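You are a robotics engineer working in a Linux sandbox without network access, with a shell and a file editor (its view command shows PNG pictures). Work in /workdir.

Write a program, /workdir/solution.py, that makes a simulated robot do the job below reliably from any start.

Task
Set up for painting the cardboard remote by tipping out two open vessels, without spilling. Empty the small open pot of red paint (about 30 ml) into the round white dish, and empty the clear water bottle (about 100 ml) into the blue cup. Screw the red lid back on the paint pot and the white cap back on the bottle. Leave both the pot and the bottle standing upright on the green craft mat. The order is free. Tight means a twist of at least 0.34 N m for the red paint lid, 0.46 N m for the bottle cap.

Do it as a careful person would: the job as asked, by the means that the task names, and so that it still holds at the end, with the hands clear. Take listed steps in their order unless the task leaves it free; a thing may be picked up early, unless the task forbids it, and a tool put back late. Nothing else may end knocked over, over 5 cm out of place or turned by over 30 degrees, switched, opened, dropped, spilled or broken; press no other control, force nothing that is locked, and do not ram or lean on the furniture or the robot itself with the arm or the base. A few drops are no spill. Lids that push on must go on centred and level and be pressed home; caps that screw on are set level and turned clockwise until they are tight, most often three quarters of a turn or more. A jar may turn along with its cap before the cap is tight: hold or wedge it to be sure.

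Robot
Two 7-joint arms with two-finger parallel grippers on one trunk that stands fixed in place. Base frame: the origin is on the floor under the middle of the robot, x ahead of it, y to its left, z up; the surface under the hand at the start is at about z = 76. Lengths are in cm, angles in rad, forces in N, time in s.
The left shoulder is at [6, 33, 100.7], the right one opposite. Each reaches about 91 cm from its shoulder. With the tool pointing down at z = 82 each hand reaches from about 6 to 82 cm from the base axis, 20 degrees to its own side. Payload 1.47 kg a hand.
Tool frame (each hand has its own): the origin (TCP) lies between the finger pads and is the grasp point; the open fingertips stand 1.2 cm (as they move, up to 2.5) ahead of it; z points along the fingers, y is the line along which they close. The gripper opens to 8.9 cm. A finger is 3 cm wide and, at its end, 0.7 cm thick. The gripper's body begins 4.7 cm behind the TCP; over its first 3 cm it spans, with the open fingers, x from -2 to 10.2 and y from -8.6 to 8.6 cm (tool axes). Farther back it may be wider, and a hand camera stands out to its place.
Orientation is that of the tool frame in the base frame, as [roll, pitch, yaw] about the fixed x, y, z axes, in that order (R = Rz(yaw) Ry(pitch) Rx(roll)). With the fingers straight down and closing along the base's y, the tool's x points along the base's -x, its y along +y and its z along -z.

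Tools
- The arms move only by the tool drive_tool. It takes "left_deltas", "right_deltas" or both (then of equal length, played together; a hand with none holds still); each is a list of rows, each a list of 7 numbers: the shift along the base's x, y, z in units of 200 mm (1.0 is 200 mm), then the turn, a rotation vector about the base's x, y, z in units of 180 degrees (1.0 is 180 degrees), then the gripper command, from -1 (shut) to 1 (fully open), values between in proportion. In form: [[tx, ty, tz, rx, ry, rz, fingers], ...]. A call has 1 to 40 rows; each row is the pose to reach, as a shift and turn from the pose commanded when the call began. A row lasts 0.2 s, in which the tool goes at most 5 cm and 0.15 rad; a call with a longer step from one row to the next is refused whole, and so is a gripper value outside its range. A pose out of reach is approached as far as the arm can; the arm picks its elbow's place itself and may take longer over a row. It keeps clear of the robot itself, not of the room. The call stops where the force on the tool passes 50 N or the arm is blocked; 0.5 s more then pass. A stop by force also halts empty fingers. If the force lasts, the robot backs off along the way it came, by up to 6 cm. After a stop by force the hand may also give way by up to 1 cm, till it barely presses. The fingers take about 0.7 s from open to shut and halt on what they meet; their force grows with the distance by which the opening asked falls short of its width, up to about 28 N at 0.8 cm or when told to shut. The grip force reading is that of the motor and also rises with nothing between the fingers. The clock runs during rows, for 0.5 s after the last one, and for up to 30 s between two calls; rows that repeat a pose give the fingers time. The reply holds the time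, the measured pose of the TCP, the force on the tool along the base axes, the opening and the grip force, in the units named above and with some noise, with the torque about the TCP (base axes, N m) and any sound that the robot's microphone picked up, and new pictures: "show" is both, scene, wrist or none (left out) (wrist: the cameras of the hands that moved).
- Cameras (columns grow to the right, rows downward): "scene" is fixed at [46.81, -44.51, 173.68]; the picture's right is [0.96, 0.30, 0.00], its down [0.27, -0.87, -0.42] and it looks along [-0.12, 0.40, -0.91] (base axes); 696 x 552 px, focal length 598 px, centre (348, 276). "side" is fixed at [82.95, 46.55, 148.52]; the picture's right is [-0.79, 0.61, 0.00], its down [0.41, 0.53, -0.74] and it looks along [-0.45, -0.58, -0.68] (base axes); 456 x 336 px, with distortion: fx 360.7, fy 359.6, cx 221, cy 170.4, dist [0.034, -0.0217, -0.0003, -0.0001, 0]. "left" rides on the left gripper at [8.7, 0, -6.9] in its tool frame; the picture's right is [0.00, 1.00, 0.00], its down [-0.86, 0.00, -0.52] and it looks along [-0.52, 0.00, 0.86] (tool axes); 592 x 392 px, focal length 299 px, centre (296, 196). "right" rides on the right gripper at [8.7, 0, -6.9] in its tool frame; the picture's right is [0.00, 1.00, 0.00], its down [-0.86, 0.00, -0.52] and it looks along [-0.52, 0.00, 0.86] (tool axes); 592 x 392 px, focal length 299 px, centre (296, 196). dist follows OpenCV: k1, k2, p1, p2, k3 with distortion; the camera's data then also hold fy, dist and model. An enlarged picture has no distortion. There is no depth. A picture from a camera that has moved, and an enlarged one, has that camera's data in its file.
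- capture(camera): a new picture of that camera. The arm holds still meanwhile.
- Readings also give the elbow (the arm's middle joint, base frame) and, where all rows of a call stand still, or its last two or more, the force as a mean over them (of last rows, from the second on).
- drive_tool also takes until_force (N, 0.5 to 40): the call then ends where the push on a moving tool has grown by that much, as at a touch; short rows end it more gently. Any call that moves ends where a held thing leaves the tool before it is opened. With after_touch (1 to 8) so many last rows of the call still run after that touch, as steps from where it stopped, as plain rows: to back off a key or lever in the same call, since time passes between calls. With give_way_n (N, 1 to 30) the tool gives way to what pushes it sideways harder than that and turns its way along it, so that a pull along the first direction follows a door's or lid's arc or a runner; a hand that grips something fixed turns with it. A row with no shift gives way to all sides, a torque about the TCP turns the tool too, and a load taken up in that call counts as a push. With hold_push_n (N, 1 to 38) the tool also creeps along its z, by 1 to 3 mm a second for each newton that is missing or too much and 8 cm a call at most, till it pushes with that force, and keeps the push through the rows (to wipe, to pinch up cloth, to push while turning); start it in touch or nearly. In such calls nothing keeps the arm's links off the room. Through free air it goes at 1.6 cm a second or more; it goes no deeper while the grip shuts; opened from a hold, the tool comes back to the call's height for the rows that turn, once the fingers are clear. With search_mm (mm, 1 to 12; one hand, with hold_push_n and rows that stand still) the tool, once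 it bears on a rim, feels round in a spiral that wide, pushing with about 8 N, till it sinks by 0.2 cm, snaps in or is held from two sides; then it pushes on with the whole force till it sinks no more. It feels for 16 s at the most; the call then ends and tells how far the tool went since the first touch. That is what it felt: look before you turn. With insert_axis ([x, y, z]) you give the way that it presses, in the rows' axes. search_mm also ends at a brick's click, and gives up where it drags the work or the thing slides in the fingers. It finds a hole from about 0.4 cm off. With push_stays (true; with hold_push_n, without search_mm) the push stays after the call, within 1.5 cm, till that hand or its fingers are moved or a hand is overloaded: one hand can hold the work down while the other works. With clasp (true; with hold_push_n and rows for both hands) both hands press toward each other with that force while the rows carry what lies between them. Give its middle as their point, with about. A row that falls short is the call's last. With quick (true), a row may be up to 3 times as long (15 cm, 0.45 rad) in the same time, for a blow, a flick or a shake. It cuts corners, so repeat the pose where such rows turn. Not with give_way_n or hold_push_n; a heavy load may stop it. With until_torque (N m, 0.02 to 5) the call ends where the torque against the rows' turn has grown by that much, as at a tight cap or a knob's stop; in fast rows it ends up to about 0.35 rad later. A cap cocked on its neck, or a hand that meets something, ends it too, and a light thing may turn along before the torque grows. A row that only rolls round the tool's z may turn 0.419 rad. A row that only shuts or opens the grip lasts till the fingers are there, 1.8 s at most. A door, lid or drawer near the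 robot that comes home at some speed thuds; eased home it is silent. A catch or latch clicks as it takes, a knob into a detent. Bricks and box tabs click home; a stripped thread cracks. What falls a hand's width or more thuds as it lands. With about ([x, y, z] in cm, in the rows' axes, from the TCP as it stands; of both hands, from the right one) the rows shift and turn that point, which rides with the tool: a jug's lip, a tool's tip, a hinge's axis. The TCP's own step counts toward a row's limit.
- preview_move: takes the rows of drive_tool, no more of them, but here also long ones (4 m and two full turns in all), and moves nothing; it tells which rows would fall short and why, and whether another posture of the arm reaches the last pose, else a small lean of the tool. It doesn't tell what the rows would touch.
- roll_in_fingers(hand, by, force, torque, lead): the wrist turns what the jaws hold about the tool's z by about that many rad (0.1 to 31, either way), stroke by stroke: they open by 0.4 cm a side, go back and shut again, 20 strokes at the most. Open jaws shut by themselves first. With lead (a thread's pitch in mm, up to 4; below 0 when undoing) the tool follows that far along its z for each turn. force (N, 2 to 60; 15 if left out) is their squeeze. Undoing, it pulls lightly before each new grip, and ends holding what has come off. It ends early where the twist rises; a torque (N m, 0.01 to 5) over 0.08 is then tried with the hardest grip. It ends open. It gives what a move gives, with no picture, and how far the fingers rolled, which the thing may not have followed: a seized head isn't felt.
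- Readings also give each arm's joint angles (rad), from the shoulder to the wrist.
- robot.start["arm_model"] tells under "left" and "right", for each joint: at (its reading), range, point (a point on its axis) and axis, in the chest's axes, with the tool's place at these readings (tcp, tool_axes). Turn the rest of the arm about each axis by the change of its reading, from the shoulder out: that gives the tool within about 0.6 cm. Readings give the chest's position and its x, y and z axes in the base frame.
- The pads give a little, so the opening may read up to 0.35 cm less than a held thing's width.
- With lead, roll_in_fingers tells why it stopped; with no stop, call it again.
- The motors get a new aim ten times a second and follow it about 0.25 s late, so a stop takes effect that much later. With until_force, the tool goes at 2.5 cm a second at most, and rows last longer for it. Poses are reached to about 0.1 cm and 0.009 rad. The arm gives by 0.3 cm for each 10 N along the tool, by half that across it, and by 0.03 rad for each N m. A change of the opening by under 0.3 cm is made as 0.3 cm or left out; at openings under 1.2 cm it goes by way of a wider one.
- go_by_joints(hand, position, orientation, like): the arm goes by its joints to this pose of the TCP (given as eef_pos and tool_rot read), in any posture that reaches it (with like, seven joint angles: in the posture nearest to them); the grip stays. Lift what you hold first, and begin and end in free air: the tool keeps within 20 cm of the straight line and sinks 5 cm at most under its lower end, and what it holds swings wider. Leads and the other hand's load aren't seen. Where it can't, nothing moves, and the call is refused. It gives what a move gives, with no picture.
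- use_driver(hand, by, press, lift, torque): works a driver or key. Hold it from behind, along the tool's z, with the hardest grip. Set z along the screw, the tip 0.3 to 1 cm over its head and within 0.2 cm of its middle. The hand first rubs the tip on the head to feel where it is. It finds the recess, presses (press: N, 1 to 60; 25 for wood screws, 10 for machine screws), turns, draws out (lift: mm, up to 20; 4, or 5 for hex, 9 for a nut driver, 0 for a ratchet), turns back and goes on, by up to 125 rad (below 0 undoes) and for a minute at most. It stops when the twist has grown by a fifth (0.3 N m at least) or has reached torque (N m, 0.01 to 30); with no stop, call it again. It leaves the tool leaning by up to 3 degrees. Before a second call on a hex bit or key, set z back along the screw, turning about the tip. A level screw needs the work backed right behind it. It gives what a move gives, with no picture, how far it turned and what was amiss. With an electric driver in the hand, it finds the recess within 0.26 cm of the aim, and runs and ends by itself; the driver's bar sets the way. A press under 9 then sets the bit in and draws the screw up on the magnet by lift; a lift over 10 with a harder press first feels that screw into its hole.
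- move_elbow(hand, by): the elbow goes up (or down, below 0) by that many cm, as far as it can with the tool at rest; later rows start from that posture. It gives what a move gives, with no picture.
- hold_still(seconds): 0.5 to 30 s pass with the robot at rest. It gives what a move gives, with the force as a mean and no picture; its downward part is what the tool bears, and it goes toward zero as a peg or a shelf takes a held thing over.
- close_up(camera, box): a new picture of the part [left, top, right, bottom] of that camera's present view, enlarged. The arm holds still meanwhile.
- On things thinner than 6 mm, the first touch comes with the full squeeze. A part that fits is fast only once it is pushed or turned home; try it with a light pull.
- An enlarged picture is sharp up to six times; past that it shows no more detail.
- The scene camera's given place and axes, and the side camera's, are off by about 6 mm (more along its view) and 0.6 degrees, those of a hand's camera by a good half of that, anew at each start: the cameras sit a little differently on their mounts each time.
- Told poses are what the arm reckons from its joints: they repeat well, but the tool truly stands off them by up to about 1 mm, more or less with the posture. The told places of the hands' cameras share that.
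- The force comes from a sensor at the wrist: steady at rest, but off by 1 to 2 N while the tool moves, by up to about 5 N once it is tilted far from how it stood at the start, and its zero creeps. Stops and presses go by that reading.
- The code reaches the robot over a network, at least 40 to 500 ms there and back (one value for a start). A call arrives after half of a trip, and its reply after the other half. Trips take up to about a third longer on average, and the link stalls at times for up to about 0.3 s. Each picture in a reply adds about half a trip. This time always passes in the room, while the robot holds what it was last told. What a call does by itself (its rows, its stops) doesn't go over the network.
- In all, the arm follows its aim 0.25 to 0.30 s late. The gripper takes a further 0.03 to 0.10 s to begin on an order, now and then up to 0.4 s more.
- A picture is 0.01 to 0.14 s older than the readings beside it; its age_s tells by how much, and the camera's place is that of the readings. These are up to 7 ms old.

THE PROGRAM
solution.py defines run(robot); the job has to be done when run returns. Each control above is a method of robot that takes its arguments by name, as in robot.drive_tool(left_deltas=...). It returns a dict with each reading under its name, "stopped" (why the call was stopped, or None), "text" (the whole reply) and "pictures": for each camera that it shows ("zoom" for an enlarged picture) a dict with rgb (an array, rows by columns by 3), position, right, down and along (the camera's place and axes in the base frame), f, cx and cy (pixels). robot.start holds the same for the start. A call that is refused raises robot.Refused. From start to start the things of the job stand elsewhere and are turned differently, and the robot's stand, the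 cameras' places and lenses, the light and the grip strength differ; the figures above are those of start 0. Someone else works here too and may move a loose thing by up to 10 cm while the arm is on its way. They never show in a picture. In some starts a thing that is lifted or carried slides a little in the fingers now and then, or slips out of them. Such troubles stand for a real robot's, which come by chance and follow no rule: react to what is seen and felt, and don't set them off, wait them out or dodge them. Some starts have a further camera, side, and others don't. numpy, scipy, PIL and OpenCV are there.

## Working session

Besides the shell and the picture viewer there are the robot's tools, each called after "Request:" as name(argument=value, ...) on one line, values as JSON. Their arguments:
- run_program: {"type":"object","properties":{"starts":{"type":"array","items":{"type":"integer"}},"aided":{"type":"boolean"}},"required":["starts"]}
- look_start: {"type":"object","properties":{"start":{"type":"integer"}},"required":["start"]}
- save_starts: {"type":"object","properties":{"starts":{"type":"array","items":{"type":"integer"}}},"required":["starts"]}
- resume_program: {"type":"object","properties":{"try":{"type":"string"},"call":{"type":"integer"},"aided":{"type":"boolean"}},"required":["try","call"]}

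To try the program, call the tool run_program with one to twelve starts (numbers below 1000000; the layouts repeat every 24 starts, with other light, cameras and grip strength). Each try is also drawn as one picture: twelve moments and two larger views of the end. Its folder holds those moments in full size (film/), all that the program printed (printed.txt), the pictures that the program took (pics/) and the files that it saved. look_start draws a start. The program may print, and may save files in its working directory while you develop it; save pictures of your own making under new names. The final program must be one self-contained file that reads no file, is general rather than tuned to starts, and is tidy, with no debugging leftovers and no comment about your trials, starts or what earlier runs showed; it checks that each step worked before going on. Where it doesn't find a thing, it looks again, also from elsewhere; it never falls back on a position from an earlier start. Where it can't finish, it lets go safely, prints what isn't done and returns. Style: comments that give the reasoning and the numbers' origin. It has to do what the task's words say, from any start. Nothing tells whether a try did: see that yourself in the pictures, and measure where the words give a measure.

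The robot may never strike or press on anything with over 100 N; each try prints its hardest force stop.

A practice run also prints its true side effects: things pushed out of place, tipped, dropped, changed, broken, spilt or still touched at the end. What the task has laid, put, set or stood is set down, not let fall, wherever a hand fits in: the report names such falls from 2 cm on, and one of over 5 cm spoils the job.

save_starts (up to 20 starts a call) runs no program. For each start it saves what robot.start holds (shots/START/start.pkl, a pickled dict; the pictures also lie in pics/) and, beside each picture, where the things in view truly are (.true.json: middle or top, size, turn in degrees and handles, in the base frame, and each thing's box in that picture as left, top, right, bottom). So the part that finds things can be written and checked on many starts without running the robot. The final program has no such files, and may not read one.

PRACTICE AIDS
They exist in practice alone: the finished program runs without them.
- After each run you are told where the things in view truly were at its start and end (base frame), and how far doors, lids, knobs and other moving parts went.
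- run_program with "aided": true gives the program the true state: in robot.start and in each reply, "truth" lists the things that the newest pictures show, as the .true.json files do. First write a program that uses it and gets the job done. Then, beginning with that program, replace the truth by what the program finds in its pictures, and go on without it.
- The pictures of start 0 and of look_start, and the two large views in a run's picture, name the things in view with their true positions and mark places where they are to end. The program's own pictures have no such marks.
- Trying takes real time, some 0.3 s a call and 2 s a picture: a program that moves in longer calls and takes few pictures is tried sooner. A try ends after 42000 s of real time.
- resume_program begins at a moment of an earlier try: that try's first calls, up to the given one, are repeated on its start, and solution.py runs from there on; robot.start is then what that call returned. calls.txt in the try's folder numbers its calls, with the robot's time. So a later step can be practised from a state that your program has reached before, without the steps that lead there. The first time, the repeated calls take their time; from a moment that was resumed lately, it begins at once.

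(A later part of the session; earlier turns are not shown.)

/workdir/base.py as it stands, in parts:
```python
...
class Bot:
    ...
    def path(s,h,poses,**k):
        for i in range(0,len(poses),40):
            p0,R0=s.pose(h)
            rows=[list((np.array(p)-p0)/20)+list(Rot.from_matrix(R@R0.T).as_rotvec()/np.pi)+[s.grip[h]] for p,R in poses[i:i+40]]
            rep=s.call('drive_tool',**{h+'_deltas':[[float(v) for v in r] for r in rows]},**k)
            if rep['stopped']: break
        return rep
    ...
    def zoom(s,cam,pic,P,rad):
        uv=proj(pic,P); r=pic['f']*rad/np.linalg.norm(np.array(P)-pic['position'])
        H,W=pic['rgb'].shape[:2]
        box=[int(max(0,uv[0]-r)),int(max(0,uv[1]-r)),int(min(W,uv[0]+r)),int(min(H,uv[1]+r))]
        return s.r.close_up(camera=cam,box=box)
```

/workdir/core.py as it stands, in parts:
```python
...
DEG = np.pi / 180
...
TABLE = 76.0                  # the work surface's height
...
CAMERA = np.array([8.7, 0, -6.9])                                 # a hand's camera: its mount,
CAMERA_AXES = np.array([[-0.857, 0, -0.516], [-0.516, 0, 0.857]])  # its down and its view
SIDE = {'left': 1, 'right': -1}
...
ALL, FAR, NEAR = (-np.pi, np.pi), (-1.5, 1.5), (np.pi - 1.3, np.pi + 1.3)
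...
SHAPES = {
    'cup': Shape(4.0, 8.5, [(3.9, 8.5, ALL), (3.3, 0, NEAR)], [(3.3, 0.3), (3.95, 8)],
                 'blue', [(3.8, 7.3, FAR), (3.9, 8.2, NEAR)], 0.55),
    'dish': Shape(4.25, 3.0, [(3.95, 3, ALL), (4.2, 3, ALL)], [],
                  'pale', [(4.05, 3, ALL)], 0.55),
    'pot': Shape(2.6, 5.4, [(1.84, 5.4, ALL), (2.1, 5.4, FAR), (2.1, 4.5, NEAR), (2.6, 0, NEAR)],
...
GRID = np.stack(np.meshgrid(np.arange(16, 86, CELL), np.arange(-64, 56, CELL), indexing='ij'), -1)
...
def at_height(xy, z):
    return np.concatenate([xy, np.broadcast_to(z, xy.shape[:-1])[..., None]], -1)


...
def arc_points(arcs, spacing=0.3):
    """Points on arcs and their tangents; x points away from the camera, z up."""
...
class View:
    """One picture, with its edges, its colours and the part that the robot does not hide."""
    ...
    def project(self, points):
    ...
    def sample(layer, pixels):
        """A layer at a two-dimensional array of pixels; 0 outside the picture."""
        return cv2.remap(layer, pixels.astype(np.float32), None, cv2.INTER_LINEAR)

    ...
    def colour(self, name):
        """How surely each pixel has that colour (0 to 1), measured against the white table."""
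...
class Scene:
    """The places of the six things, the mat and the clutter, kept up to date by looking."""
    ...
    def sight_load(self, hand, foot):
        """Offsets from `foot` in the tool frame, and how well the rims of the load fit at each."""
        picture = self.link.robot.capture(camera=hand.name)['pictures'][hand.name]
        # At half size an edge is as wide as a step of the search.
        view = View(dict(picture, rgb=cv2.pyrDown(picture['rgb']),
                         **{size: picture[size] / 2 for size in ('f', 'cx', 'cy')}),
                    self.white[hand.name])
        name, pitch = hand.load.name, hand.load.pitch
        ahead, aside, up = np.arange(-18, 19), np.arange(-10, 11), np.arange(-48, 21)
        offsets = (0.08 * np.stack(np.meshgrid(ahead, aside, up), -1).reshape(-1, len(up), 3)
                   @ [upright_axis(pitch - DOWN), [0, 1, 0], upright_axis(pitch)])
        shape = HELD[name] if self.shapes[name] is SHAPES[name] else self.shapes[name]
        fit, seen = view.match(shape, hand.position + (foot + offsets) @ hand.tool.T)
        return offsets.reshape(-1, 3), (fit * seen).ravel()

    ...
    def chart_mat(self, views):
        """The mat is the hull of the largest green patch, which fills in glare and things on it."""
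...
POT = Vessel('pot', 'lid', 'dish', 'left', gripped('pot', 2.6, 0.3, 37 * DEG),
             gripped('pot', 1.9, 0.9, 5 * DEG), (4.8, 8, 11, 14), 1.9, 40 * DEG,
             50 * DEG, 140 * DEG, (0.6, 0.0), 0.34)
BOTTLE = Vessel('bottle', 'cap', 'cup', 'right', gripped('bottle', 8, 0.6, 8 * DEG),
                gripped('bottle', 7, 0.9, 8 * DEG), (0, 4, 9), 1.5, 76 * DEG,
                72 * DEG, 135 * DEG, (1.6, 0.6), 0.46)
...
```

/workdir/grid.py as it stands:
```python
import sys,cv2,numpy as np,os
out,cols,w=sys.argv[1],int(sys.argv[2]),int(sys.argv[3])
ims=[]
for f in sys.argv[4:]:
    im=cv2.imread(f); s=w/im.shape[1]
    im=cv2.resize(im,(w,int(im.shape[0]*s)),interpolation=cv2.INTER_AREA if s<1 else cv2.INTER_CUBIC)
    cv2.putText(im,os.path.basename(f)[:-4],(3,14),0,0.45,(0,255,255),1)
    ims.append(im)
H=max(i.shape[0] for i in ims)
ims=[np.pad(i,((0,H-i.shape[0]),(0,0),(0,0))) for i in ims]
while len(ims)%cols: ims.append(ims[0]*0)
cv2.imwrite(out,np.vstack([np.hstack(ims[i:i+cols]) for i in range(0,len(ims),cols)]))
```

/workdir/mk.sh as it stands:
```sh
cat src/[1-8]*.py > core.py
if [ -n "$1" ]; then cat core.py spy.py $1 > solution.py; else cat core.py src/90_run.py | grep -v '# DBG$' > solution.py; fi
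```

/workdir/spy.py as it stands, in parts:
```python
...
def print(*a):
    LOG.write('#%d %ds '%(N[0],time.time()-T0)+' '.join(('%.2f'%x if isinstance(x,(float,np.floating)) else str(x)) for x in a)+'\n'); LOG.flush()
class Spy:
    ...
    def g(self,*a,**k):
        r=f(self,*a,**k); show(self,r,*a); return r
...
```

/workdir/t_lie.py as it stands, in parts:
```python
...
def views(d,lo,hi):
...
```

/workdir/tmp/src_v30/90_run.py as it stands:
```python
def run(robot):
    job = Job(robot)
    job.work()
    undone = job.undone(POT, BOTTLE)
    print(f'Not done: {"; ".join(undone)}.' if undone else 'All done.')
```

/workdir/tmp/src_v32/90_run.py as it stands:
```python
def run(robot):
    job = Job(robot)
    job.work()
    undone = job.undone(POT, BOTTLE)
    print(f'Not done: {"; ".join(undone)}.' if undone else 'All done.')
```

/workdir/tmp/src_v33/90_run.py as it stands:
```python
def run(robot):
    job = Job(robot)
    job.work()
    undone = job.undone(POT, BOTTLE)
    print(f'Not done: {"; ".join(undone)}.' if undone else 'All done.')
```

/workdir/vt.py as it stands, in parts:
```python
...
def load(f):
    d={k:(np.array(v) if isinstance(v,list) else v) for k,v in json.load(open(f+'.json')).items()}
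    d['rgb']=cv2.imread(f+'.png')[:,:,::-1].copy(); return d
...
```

View /workdir/runs/033_start92/film.png

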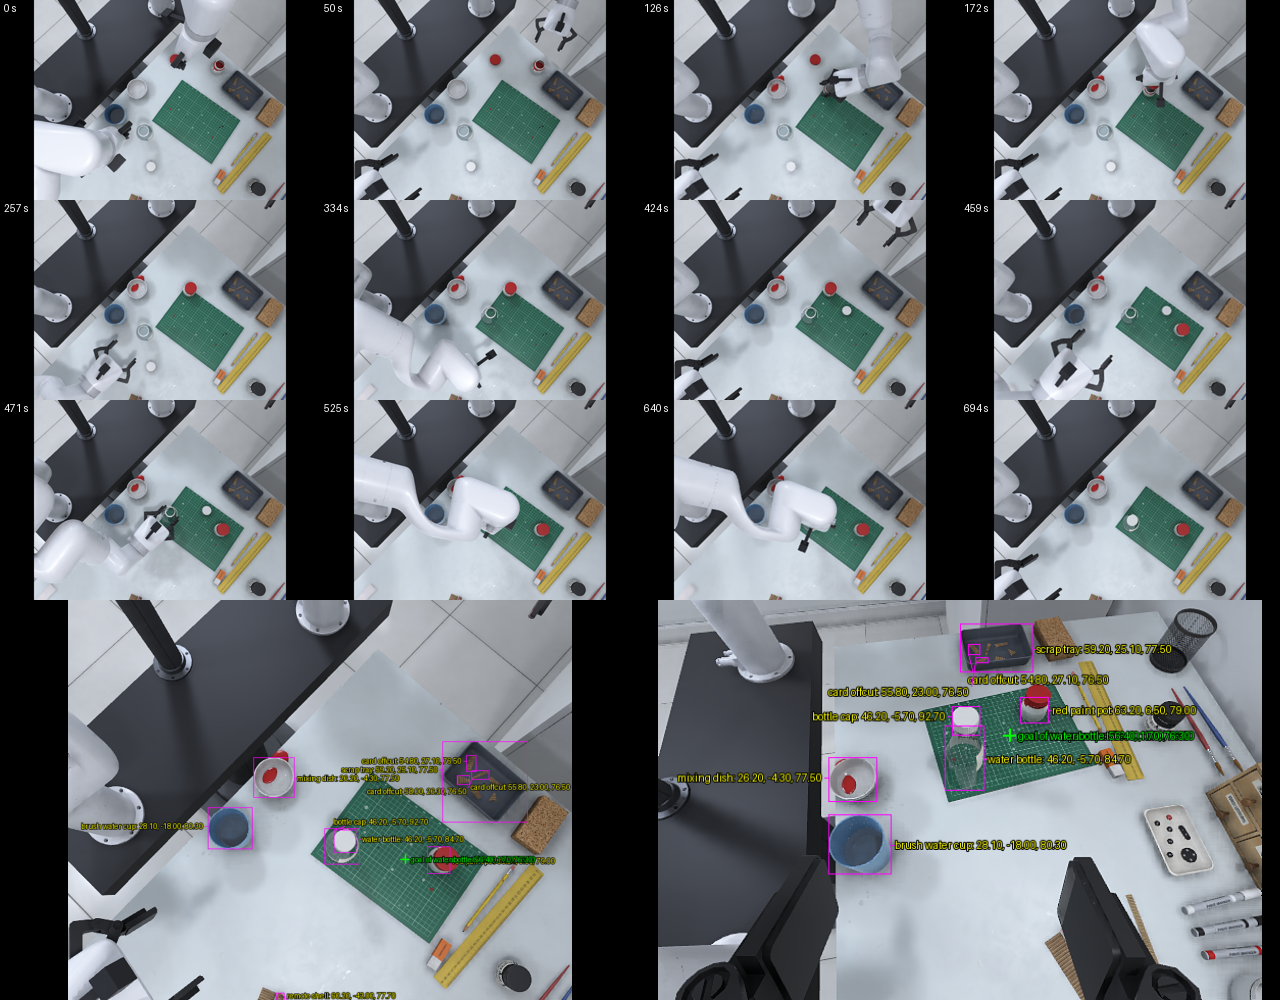

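```bash
cd /workdir; ls runs/033_start92/pics | grep png | sed 's/.png//' | tr '\n' ' '
```

```text
000_left 000_right 000_scene 000_side 008_left 010_left 014_right 017_right 019_scene 020_right 021_left 022_side 025_scene 026_right 027_left 028_side 030_scene 031_right 032_left 033_side 035_scene 036_right 037_left 038_side 041_left 042_scene 043_right 044_left 045_side 048_left 049_scene 050_right 051_left 052_side 073_zoom 074_left 075_scene 076_right 077_left 078_side 089_scene 090_right 091_left 092_side 093_zoom 095_zoom 104_left 105_scene 106_right 107_left 108_side 112_scene 113_right 114_left 115_side 118_scene 119_right 120_left 121_side 122_zoom 124_zoom 126_left 164_scene 165_right 166_left 167_side 169_scene 170_right 171_left 172_side 174_scene 175_right 176_left 177_side 180_right 181_scene 182_right 183_left 184_side 186_right 187_scene 188_right 189_left 190_side 205_right 206_scene 207_right 208_left 209_side 219_scene 220_right 221_left 222_side 223_zoom 225_zoom 233_right 234_scene 235_right 236_left 237_side 240_scene 241_right 242_left 243_side 244_zoom 246_zoom 248_right 249_scene 250_right 251_left 252_side 262_left 264_left 267_right 269_right 272_scene 273_right 274_left 275_side 277_scene 278_right 279_left 280_side 282_scene 283_right 284_left 285_side 287_scene 288_right 289_left 290_side 293_left 294_left 295_scene 296_right 297_left 298_side 308_scene 309_right 310_left 311_side 313_scene 314_right 315_left 316_side 318_scene 319_right 320_left 321_side 324_right 325_right 326_scene 327_right 328_left 329_side 338_scene 339_right 340_left 341_side 342_zoom 344_zoom 351_right 352_scene 353_right 354_left 355_side 358_scene 359_right 360_left 361_side 362_zoom 364_zoom 366_right 367_scene 368_right 369_left 370_side 380_left 382_left 385_right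 387_right 389_scene 390_right 391_left 392_side 395_scene 396_right 397_left 398_side 399_zoom 401_zoom 405_right 406_scene 407_right 408_left 409_side 412_scene 413_right 414_left 415_side 416_zoom 418_zoom 420_right 453_left 455_left 458_right 460_right 462_scene 463_right 464_left 465_side 
```

```bash
cd /workdir && P=runs/033_start92/pics; python grid.py tmp/g.png 3 560 $P/041_left.png $P/048_left.png $P/074_left.png $P/042_scene.png $P/049_scene.png $P/075_scene.png $P/089_scene.png $P/050_right.png $P/076_right.png; cat $P/048_left.json $P/074_left.json
```

```text
{"position": [26.38, 8.37, 92.4], "right": [-0.7689, 0.6394, 0.0013], "down": [0.5924, 0.7132, -0.3748], "along": [-0.2407, -0.2874, -0.9271], "f": 299.0, "cx": 296.0, "cy": 196.0, "age_s": 0.04}{"position": [26.41, 8.32, 92.41], "right": [-0.7663, 0.6426, 0.0008], "down": [0.5962, 0.7115, -0.3719], "along": [-0.2394, -0.2845, -0.9283], "f": 299.0, "cx": 296.0, "cy": 196.0, "age_s": 0.039}
```

View /workdir/tmp/g.png

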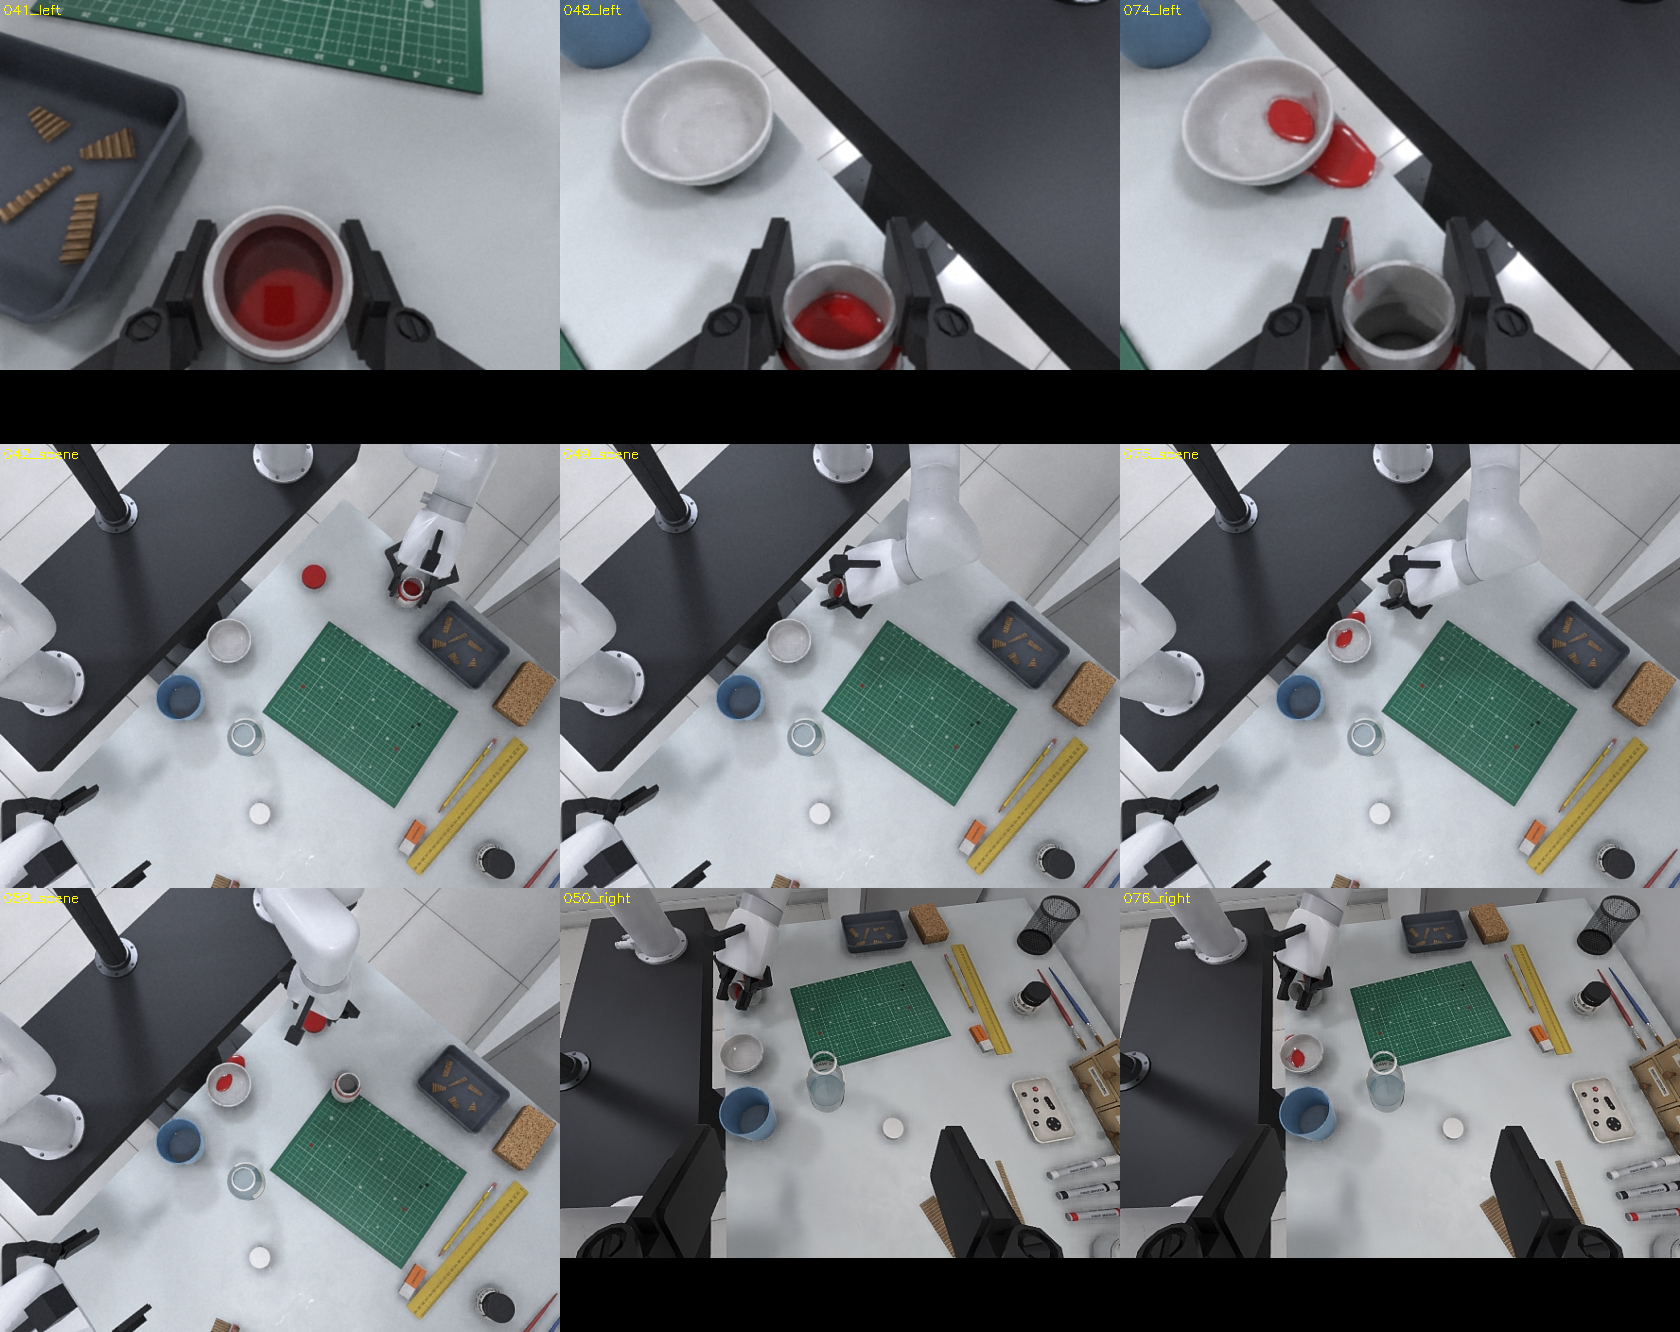

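```bash
cd /workdir && cat inh.py | head -40; python - <<'EOF'
import glob,re,numpy as np
R={}
for f in sorted(glob.glob('/workdir/runs/02[269]_*/log.txt')+glob.glob('/workdir/runs/031_*/log.txt')):
    L=open(f).read().splitlines(); g={}
    for i,l in enumerate(L):
        m=re.search(r'in hand (\w+) \[(.*)\] ([-\d.]+) ?([-\d.]+)?',l)
        if not m: continue
        if m[4] is None: g[m[1]]=float(m[3]); continue
        if m[1] in g: R.setdefault((m[1],'SLID' in L[i+1]),[]).append((round(float(m[4])/g[m[1]],2),float(m[4]),float(m[3])))
for k,v in sorted(R.items()): print(k,len(v),sorted(v)[:14])
EOF
```

```text
import glob,re,os,numpy as np,vt
def inhand(d):
    """(call, name, picture file) for each 'in hand' line: lone wrist pictures after the survey"""
    fs=sorted(glob.glob(d+'/pics/*.png'),key=lambda f:int(os.path.basename(f).split('_')[0]))
    fs=[f for f in fs if not os.path.basename(f).startswith('000')]
    calls=[l.split() for l in open(d+'/calls.txt')]
    caps=[int(c[0]) for c in calls if c[-1] in('capture','close_up')]
    m=dict(zip(caps,fs)); assert len(caps)>=len(fs),(len(caps),len(fs))
    out=[]
    for l in open(d+'/log.txt'):
        k=re.match(r'#(\d+) \d+s in hand (\w+)',l)
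        if k and int(k[1]) in m: out.append((int(k[1]),k[2],m[int(k[1])][:-4]))
    return out
if __name__=='__main__':
    import sys
    for d in sys.argv[1:]: print(d,[(a,b,os.path.basename(c)) for a,b,c in inhand(d)])
('bottle', False) 96 [(0.66, 0.43, 0.6), (0.69, 0.5, 0.57), (0.76, 0.48, 0.64), (0.77, 0.48, 0.64), (0.77, 0.5, 0.54), (0.78, 0.52, 0.54), (0.8, 0.45, 0.5), (0.81, 0.59, 0.67), (0.82, 0.51, 0.65), (0.82, 0.53, 0.68), (0.84, 0.46, 0.6), (0.84, 0.52, 0.65), (0.85, 0.52, 0.66), (0.85, 0.53, 0.56)]
('bottle', True) 2 [(0.36, 0.24, 0.62), (0.63, 0.38, 0.6)]
('cap', False) 42 [(0.68, 0.28, 0.39), (0.69, 0.34, 0.51), (0.7, 0.32, 0.51), (0.74, 0.28, 0.36), (0.82, 0.4, 0.45), (0.82, 0.4, 0.56), (0.82, 0.41, 0.4), (0.84, 0.43, 0.46), (0.86, 0.37, 0.39), (0.89, 0.41, 0.42), (0.9, 0.43, 0.44), (0.93, 0.39, 0.48), (1.0, 0.43, 0.46), (1.02, 0.46, 0.45)]
('cap', True) 7 [(0.05, 0.02, 0.58), (0.15, 0.06, 0.43), (0.36, 0.18, 0.48), (0.44, 0.17, 0.38), (0.59, 0.2, 0.42), (0.76, 0.35, 0.56), (0.79, 0.3, 0.52)]
('lid', False) 46 [(0.77, 0.72, 0.72), (0.8, 0.68, 0.68), (0.8, 0.72, 0.72), (0.8, 0.72, 0.73), (0.81, 0.71, 0.73), (0.82, 0.74, 0.74), (0.82, 0.75, 0.74), (0.83, 0.73, 0.73), (0.83, 0.73, 0.73), (0.83, 0.75, 0.75), (0.83, 0.77, 0.77), (0.83, 0.78, 0.78), (0.84, 0.74, 0.74), (0.84, 0.75, 0.75)]
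('pot', False) 100 [(0.53, 0.39, 0.53), (0.61, 0.5, 0.68), (0.64, 0.49, 0.63), (0.66, 0.49, 0.6), (0.67, 0.56, 0.67), (0.68, 0.44, 0.52), (0.69, 0.52, 0.67), (0.7, 0.49, 0.66), (0.7, 0.53, 0.65), (0.71, 0.57, 0.7), (0.72, 0.55, 0.65), (0.73, 0.63, 0.66), (0.75, 0.59, 0.62), (0.76, 0.58, 0.63)]
('pot', True) 10 [(0.13, 0.1, 0.66), (0.21, 0.14, 0.57), (0.21, 0.15, 0.62), (0.22, 0.15, 0.69), (0.31, 0.23, 0.67), (0.39, 0.29, 0.71), (0.48, 0.35, 0.66), (0.51, 0.36, 0.63), (0.55, 0.43, 0.79), (0.71, 0.55, 0.82)]
```

```bash
cd /workdir && cat > t_sl.py <<'EOF'
from t_lie import *
import os,types,pickle
np.set_printoptions(precision=2,suppress=True,linewidth=200)
def lone(d):
    fs=[f[:-4] for f in sorted(glob.glob(d+'/pics/*.png'))]; nm=[os.path.basename(f).split('_') for f in fs]
    return [(f,c) for f,(n,c),(n2,c2) in zip(fs,nm,nm[1:]) if c in SIDE and c2=='scene' and int(n2)==int(n)+1 and int(n)>22]
def sight(d,f,c,load,foot):
    p=vt.load(f); v0=View(vt.load(d+'/pics/000_'+c)); px=v0.project(at_height(GRID[30:100,40:240],TABLE)); W=np.median(v0.sample(v0.log,px)[v0.sample(v0.clear,px)>.99],0)
    A=np.array([[0,1,0],*CAMERA_AXES]); T=np.array([p['right'],p['down'],p['along']]).T@A
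    hand=types.SimpleNamespace(name=c,load=load,tool=T,position=np.array(p['position'])-T@CAMERA)
    s=Scene.__new__(Scene); s.white={c:W}; s.shapes=dict(SHAPES); s.link=types.SimpleNamespace(robot=types.SimpleNamespace(capture=lambda camera:{'pictures':{camera:p}}))
    return s.sight_load(hand,foot)
def pitch(f): return np.degrees(np.arcsin(-vt.load(f)['along'][2]))-31
if __name__=='__main__':
  ims=[]
  for d in sys.argv[1:]:
    L=lone(d)
    for v in (POT,BOTTLE):
        M=[(f,c) for f,c in L if abs(pitch(f)-v.grip.pitch/DEG)<3][:2]
        o,fit=sight(d,*M[0],v.grip,v.grip.foot); i=np.argmax(fit-.06*(o**2).sum(1)); b=o[i]; g=fit[i]
        o,fit=sight(d,*M[1],v.grip,v.grip.foot+b); r=np.linalg.norm(o,axis=1); i=fit.argmax()
        print(d[-3:],v.name,'grip %.2f zero %.2f near %.2f best %.2f'%(g,fit[r<.13].max(),fit[r<.6].max(),fit[i]),o[i])
EOF
python t_sl.py runs/033_* runs/032_*
```

```text
100 pot grip 0.71 zero 0.71 near 0.71 best 0.71 [0. 0. 0.]
100 bottle grip 0.58 zero 0.61 near 0.62 best 0.62 [-0.02  0.08 -0.16]
101 pot grip 0.72 zero 0.04 near 0.19 best 0.63 [-2.67  0.    2.71]
101 bottle grip 0.56 zero 0.75 near 0.75 best 0.75 [0. 0. 0.]
102 pot grip 0.69 zero 0.63 near 0.63 best 0.63 [0. 0. 0.]
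102 bottle grip 0.56 zero 0.60 near 0.60 best 0.60 [-0.01  0.08 -0.08]
111 pot grip 0.74 zero 0.62 near 0.62 best 0.62 [0. 0. 0.]
111 bottle grip 0.63 zero 0.69 near 0.69 best 0.69 [0.01 0.08 0.08]
t92 pot grip 0.70 zero 0.38 near 0.39 best 0.40 [-2.46  0.08  1.25]
t92 bottle grip 0.61 zero 0.56 near 0.69 best 0.69 [ 0.   -0.16  0.  ]
t93 pot grip 0.73 zero 0.61 near 0.61 best 0.61 [-0.02  0.    0.11]
t93 bottle grip 0.68 zero 0.50 near 0.66 best 0.66 [-0.08  0.16  0.01]
t94 pot grip 0.75 zero 0.69 near 0.69 best 0.69 [0. 0. 0.]
t94 bottle grip 0.64 zero 0.68 near 0.68 best 0.68 [0. 0. 0.]
t95 pot grip 0.77 zero 0.66 near 0.66 best 0.66 [-0.11  0.   -0.02]
t95 bottle grip 0.61 zero 0.67 near 0.68 best 0.68 [ 0.02 -0.08  0.16]
t96 pot grip 0.69 zero 0.68 near 0.68 best 0.68 [0.05 0.   0.06]
t96 bottle grip 0.63 zero 0.30 near 0.61 best 0.61 [-0.07 -0.08 -0.48]
t97 pot grip 0.65 zero 0.71 near 0.71 best 0.71 [0.   0.08 0.  ]
t97 bottle grip 0.60 zero 0.71 near 0.71 best 0.71 [0.01 0.08 0.08]
t98 pot grip 0.78 zero 0.64 near 0.64 best 0.64 [-0.06  0.    0.05]
t98 bottle grip 0.57 zero 0.62 near 0.62 best 0.62 [-0.06  0.    0.17]
t99 pot grip 0.69 zero 0.61 near 0.61 best 0.61 [0. 0. 0.]
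t99 bottle grip 0.66 zero 0.07 near 0.55 best 0.57 [-0.13 -0.24 -0.95]
t80 pot grip 0.75 zero 0.66 near 0.66 best 0.66 [0.   0.08 0.  ]
t80 bottle grip 0.59 zero 0.68 near 0.69 best 0.69 [-0.05  0.    0.25]
t81 pot grip 0.73 zero 0.65 near 0.65 best 0.65 [ 0.   -0.08  0.  ]
t81 bottle grip 0.68 zero 0.65 near 0.65 best 0.65 [-0.01  0.08 -0.08]
t82 pot grip 0.70 zero 0.68 near 0.68 best 0.68 [0. 0. 0.]
t82 bottle grip 0.66 zero 0.66 near 0.66 best 0.66 [0.01 0.   0.08]
t83 pot grip 0.71 zero 0.67 near 0.67 best 0.67 [0. 0. 0.]
t83 bottle grip 0.60 zero 0.64 near 0.64 best 0.64 [0. 0. 0.]
t84 pot grip 0.67 zero 0.66 near 0.66 best 0.66 [ 0.06  0.   -0.05]
t84 bottle grip 0.61 zero 0.62 near 0.62 best 0.62 [0.01 0.   0.08]
t85 pot grip 0.67 zero 0.67 near 0.67 best 0.67 [0.05 0.   0.06]
t85 bottle grip 0.62 zero 0.55 near 0.64 best 0.64 [-0.11  0.    0.34]
t86 pot grip 0.64 zero 0.58 near 0.59 best 0.59 [ 0.02  0.08 -0.11]
t86 bottle grip 0.63 zero 0.49 near 0.63 best 0.63 [0.   0.16 0.  ]
t87 pot grip 0.74 zero 0.48 near 0.64 best 0.64 [-0.22  0.   -0.03]
t87 bottle grip 0.61 zero 0.69 near 0.69 best 0.69 [-0.08  0.08  0.01]
t88 pot grip 0.76 zero 0.68 near 0.68 best 0.68 [0. 0. 0.]
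t88 bottle grip 0.53 zero 0.49 near 0.65 best 0.69 [-0.22 -0.08  0.76]
t89 pot grip 0.67 zero 0.64 near 0.64 best 0.64 [0. 0. 0.]
t89 bottle grip 0.72 zero 0.65 near 0.65 best 0.65 [0.01 0.08 0.08]
t90 pot grip 0.73 zero 0.64 near 0.64 best 0.64 [0. 0. 0.]
t90 bottle grip 0.63 zero -0.04 near 0.17 best 0.47 [-0.36  0.08 -1.4 ]
t91 pot grip 0.70 zero 0.69 near 0.69 best 0.69 [ 0.02  0.   -0.11]
t91 bottle grip 0.65 zero 0.58 near 0.69 best 0.69 [-0.01 -0.16 -0.08]
```

```bash
cd /workdir && sed -i 's/ahead, aside, up = np.arange(-18, 19)/ahead, aside, up = np.arange(-56, 31)/' core.py && time python t_sl.py runs/033_* runs/032_* | awk '$10>$8+0.015'; sh mk.sh; P=runs/033_start101/pics; python - <<'EOF'
import sys; sys.argv=['']
from t_sl import *
L=[f+'.png' for d in ('033_start101','033_start99','033_start96','032_start90') for f,c in lone('runs/'+d) if pitch(f)<60][:24]
import subprocess; subprocess.run(['python','grid.py','tmp/g.png','6','290']+L)
EOF
```

```text
101 pot grip 0.72 zero 0.04 near 0.19 best 0.63 [-2.67  0.    2.71]
t99 bottle grip 0.66 zero 0.07 near 0.55 best 0.57 [-0.13 -0.24 -0.95]
t88 bottle grip 0.53 zero 0.49 near 0.65 best 0.69 [-0.22 -0.08  0.76]
t90 bottle grip 0.63 zero -0.04 near 0.17 best 0.47 [-0.36  0.08 -1.4 ]
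real	0m53.665s
user	0m49.721s
sys	0m7.461s
```

View /workdir/tmp/g.png

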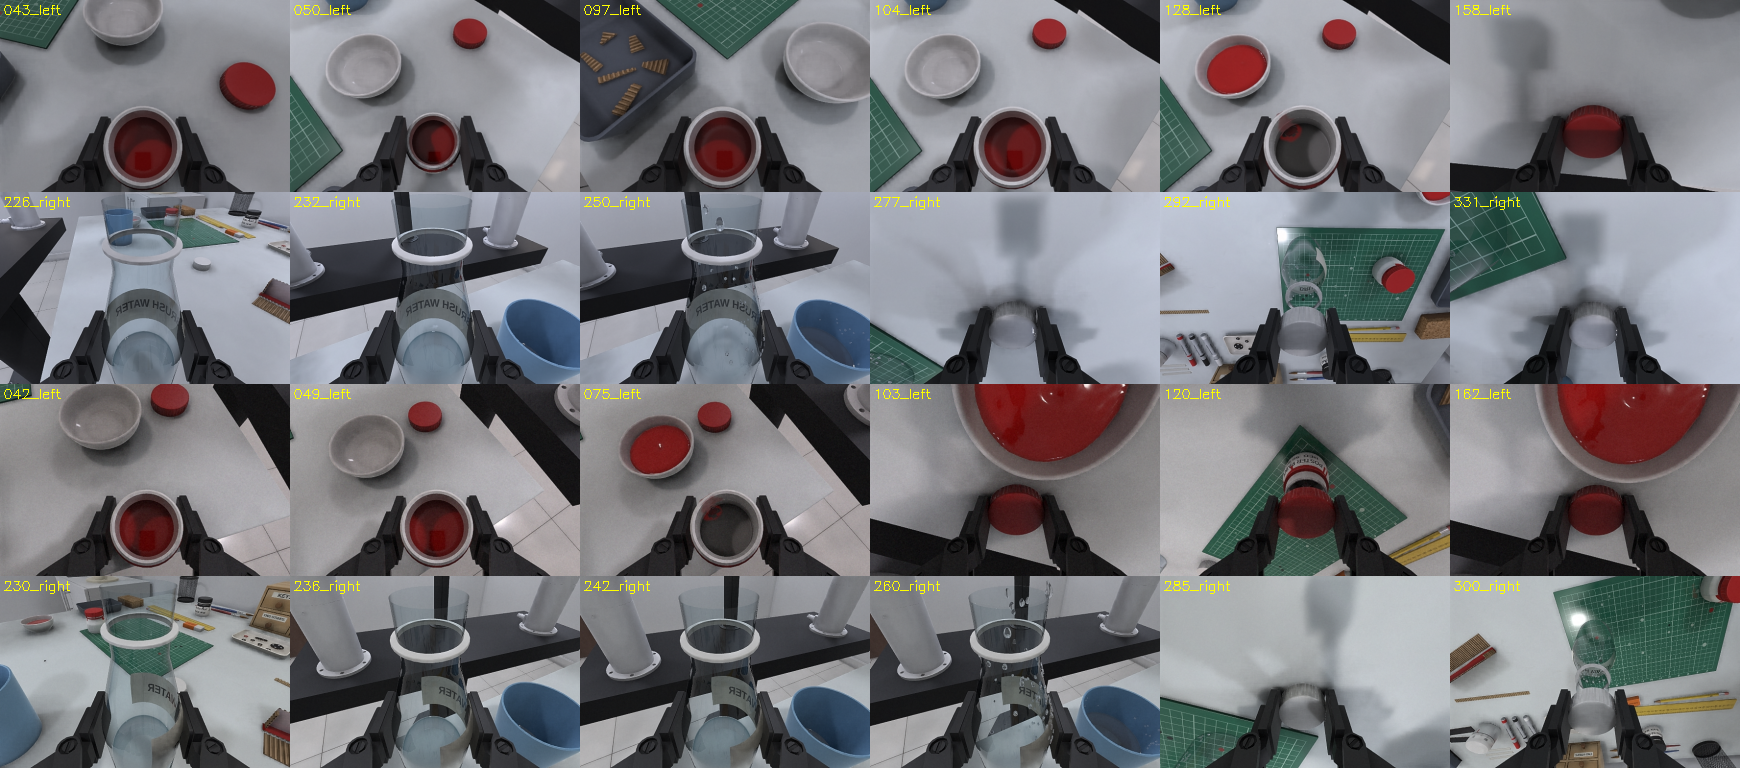

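```bash
cd /workdir && for s in 96 98; do echo; echo $s; awk '$1>108&&$1<190{printf "%s:%s:%s ",$1,int($2),substr($4,1,2)}' runs/033_start$s/calls.txt; done; cat res.py; python -c "
import pickle; d=pickle.load(open('shots/0/start.pkl','rb')); print(d['arm_model']['right']['range'])"; cat runs/030_*/log.txt | cut -c1-200 | head -14
```

```text
96
109:208:dr 110:209:dr 111:210:dr 112:217:dr 113:218:dr 114:220:dr 115:222:go 116:225:go 117:228:go 118:229:dr 119:234:dr 120:236:dr 121:238:dr 122:242:go 123:244:dr 124:247:dr 125:248:ca 126:250:dr 127:250:ca 128:255:dr 129:259:dr 130:259:ca 131:262:dr 132:262:ca 133:266:dr 134:266:ca 135:267:ca 136:267:ca 137:267:ca 138:277:dr 139:281:dr 140:282:ca 141:282:ca 142:282:ca 143:282:ca 144:284:cl 145:289:dr 146:290:cl 147:291:dr 148:293:dr 149:295:dr 150:296:dr 151:300:dr 152:301:dr 153:303:dr 154:304:dr 155:306:dr 156:307:dr 157:313:go 158:316:dr 159:318:dr 160:320:dr 161:321:ho 162:323:dr 163:324:dr 164:325:dr 165:326:dr 166:327:dr 167:329:dr 168:330:dr 169:335:dr 170:338:dr 171:341:go 172:343:go 173:345:go 174:347:dr 175:349:dr 176:353:go 177:354:dr 178:356:go 179:356:ca 180:357:ca 181:357:ca 182:357:ca 183:361:dr 184:361:ca 185:361:ca 186:361:ca 187:362:ca 188:364:dr 189:364:ca 
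98
109:202:dr 110:203:dr 111:204:dr 112:211:dr 113:213:dr 114:214:dr 115:216:go 116:218:go 117:222:go 118:222:dr 119:227:dr 120:228:dr 121:231:dr 122:235:go 123:236:dr 124:240:dr 125:240:ca 126:242:dr 127:242:ca 128:247:dr 129:251:dr 130:251:ca 131:253:dr 132:253:ca 133:257:dr 134:257:ca 135:257:ca 136:257:ca 137:257:ca 138:267:dr 139:271:dr 140:271:ca 141:271:ca 142:271:ca 143:272:ca 144:273:cl 145:278:dr 146:278:cl 147:280:dr 148:282:dr 149:283:dr 150:284:dr 151:288:dr 152:289:dr 153:291:dr 154:292:dr 155:294:dr 156:295:dr 157:301:go 158:303:dr 159:305:dr 160:307:dr 161:308:ho 162:309:dr 163:311:dr 164:312:dr 165:313:dr 166:314:dr 167:315:dr 168:316:dr 169:318:dr 170:319:dr 171:324:dr 172:326:dr 173:331:go 174:332:dr 175:335:dr 176:338:go 177:339:dr 178:342:go 179:342:ca 180:342:ca 181:342:ca 182:342:ca 183:346:dr 184:346:ca 185:346:ca 186:347:ca 187:347:ca 188:349:dr 189:349:ca AM={"left": {"at": [1.57237, -0.74264, -0.85067, 2.03837, -0.53285, 1.63555, -2.30453], "range": [[-3.05433, 3.05433], [-2.02458, 2.05949], [-3.05433, 3.05433], [-0.05236, 3.15905], [-3.05433, 3.05433], [-1.65806, 3.10669], [-3.05433, 3.05433]], "point": [[6.0, 33.0, 0.0], [6.0, 33.0, 0.0], [6.03, 52.81, 21.58], [9.97, 50.26, 23.93], [35.55, 27.9, 32.84], [35.55, 27.9, 32.84], [40.64, 22.25, 23.15]], "axis": [[0.0, 0.0, -1.0], [1.0, -0.0016, 0.0], [-0.0011, -0.6762, -0.7367], [0.6604, 0.5527, -0.5083], [-0.6698, 0.7396, -0.0661], [0.7413, 0.6712, -0.0017], [0.0004, 0.0021, 1.0]], "slides": [0, 0, 0, 0, 0, 0, 0], "tcp": [40.64, 22.22, 8.17], "tool_axes": [[-1.0, -0.0022, 0.0004], [-0.0022, 1.0, -0.0021], [-0.0004, -0.0021, -1.0]]}, "right": {"at": [1.56486, -0.58102, -0.88837, 2.00207, -0.44139, 1.53519, -2.36003], "range": [[-3.05433, 3.05433], [-2.02458, 2.05949], [-3.05433, 3.05433], [-0.05236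, 3.15905], [-3.05433, 3.05433], [-1.65806, 3.10669], [-3.05433, 3.05433]], "point": [[6.0, -33.0, 0.0], [6.0, -33.0, 0.0], [5.9, -49.08, 24.49], [10.0, -46.34, 26.31], [36.79, -24.39, 32.12], [36.79, -24.39, 32.12], [42.19, -19.04, 22.42]], "axis": [[0.0, 0.0, 1.0], [-1.0, 0.0059, 0.0], [-0.0033, -0.5488, 0.8359], [-0.6268, 0.6525, 0.4259], [0.7092, 0.7042, -0.035], [-0.7046, 0.7096, -0.0012], [0.0013, -0.0004, -1.0]], "slides": [0, 0, 0, 0, 0, 0, 0], "tcp": [42.21, -19.04, 7.44], "tool_axes": [[-1.0, -0.0003, -0.0013], [-0.0003, 1.0, -0.0004], [0.0013, -0.0004, -1.0]]}}
def resumed(robot):
    sp=Spy(robot); st=dict(robot.start); st.setdefault('arm_model',AM)
    if 'left_eef_pos' not in st or 'chest axes' not in st: st={**st,**sp.hold_still(seconds=0.5)}
    st['pictures']={c:sp.capture(camera=c)['pictures'][c] for c in ('scene','left','right')}
    sp.start=st; job=Job(sp)
    for h in job.hands.values():
        if h.reading('grasp_force')>10: h.order=-1.0
    return job
[[-3.05433, 3.05433], [-2.02458, 2.05949], [-3.05433, 3.05433], [-0.05236, 3.15905], [-3.05433, 3.05433], [-1.65806, 3.10669], [-3.05433, 3.05433]]
#6 1121s top [60.03  0.14 88.18  0.17  1.57  0.  ] [ 0.26  0.67  0.4   1.39 -0.27  1.13  0.87] holder [-0.45 -0.39 -0.11  2.12  0.86  1.78 -1.92]
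#6 1122s 0.30 [ 44.43   2.89 112.  ] -10.00 [-0.63 -1.38  1.32  2.33  0.07  0.34  1.19] [17. 17. 17. 17. 17. 16. 11.  7.  4.  3.] the righ
#6 1122s 0.27 [ 45.15   5.56 112.  ] -20.00 [-0.73 -1.2   1.41  2.06 -0.3   0.68  1.52] [17. 18. 18. 19. 19. 16. 11.  7.  3.  3.] the righ
#8 1134s 0.17 [ 65.45 -14.74 112.  ] 110.00 [ 0.19  1.   -0.79  0.87  2.01  2.29 -1.79] [18. 19. 20. 21. 21. 22. 23. 21. 17. 12.] ok
#8 1134s 0.30 [ 44.43   2.89 112.  ] -10.00 [-0.59 -1.2   1.3   2.32 -0.38  0.37  1.53] [18. 18. 18. 18. 19. 16. 12.  7.  4.  3.] the righ
#8 1134s 0.10 [ 45.15   5.56 112.  ] -20.00 [-0.7  -0.99  1.47  2.03 -0.62  0.77  1.73] [18. 18. 19. 20. 20. 16. 11.  6.  3.  3.] the righ
#10 1152s 0.29 [ 44.43   2.89 112.  ] -10.00 [ 0.76 -0.07  0.42  2.21 -1.59  1.32  2.14] [15. 11. 10. 10.  8.  9. 12.  9.  4.  4.] ok
#12 1161s 0.09 [ 65.45 -14.74 112.  ] 110.00 [ 0.1   0.95 -0.53  0.86  1.78  2.19 -1.82] [18. 19. 20. 21. 22. 20. 18. 15. 13. 12.] ok
#14 1182s -0.19 [ 46.31  -7.78 112.  ] 30.00 [-0.37 -0.46  0.78  2.82 -0.25 -0.9   0.46] [17. 16. 15. 14. 15. 14. 13. 12.  9.  9.] ok
#16 1199s 0.29 [ 44.43   2.89 112.  ] -10.00 [ 0.9  -0.07  0.28  2.21 -1.6   1.33  2.14] [15. 11.  9.  9.  8.  8. 12.  9.  4.  5.] ok
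#18 1218s 0.27 [ 45.15   5.56 112.  ] -20.00 [ 1.06  0.16  0.19  1.95 -1.51  1.56  2.11] [15. 11. 10. 10.  9.  9.  8.  4.  2.  3.] ok
```

```bash
cd /workdir && cat > t_m.py <<'EOF'
from t_lie import *
import json,os
from t_sl import lone,pitch
LAY=json.load(open('layouts.json')); R=[]
for d in sorted(glob.glob('runs/03[123]_*')):
    s=Scene.__new__(Scene); s.mat=None; V=views(d,1,22); s.chart_mat(V); A=s.mat>0
    last=max(int(os.path.basename(f).split('_')[0]) for f in glob.glob(d+'/pics/*scene.png'))
    s.mat=None; s.chart_mat(views(d,last,999)); B=s.mat>0
    # paint in the dish, seen by the pouring hand after the pour
    z=min(int(os.path.basename(f).split('_')[0]) for f in glob.glob(d+'/pics/*zoom.png')); v=views(d,z+1,z+1)[0]
    foot=np.r_[LAY[str(int(d.split('start')[1])%24)]['dish'],76]
    red=[v.sample(v.colour('red'),v.project(foot+arc_points([(r,h,ALL) for r in (.6,1.2,1.8)])[None,:,:3])).mean() for h in (1,2)]
    R.append((int(d.split('start')[1]),(B&~A).sum()/B.sum(),*red))
print(np.round(R,2).T.tolist())
EOF
python t_m.py
```

```text
Traceback (most recent call last):
  File "/workdir/t_m.py", line 10, in <module>
    z=min(int(os.path.basename(f).split('_')[0]) for f in glob.glob(d+'/pics/*zoom.png')); v=views(d,z+1,z+1)[0]
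                                                                                             ~~~~~~~~~~~~~~~~^^^
IndexError: list index out of range
```

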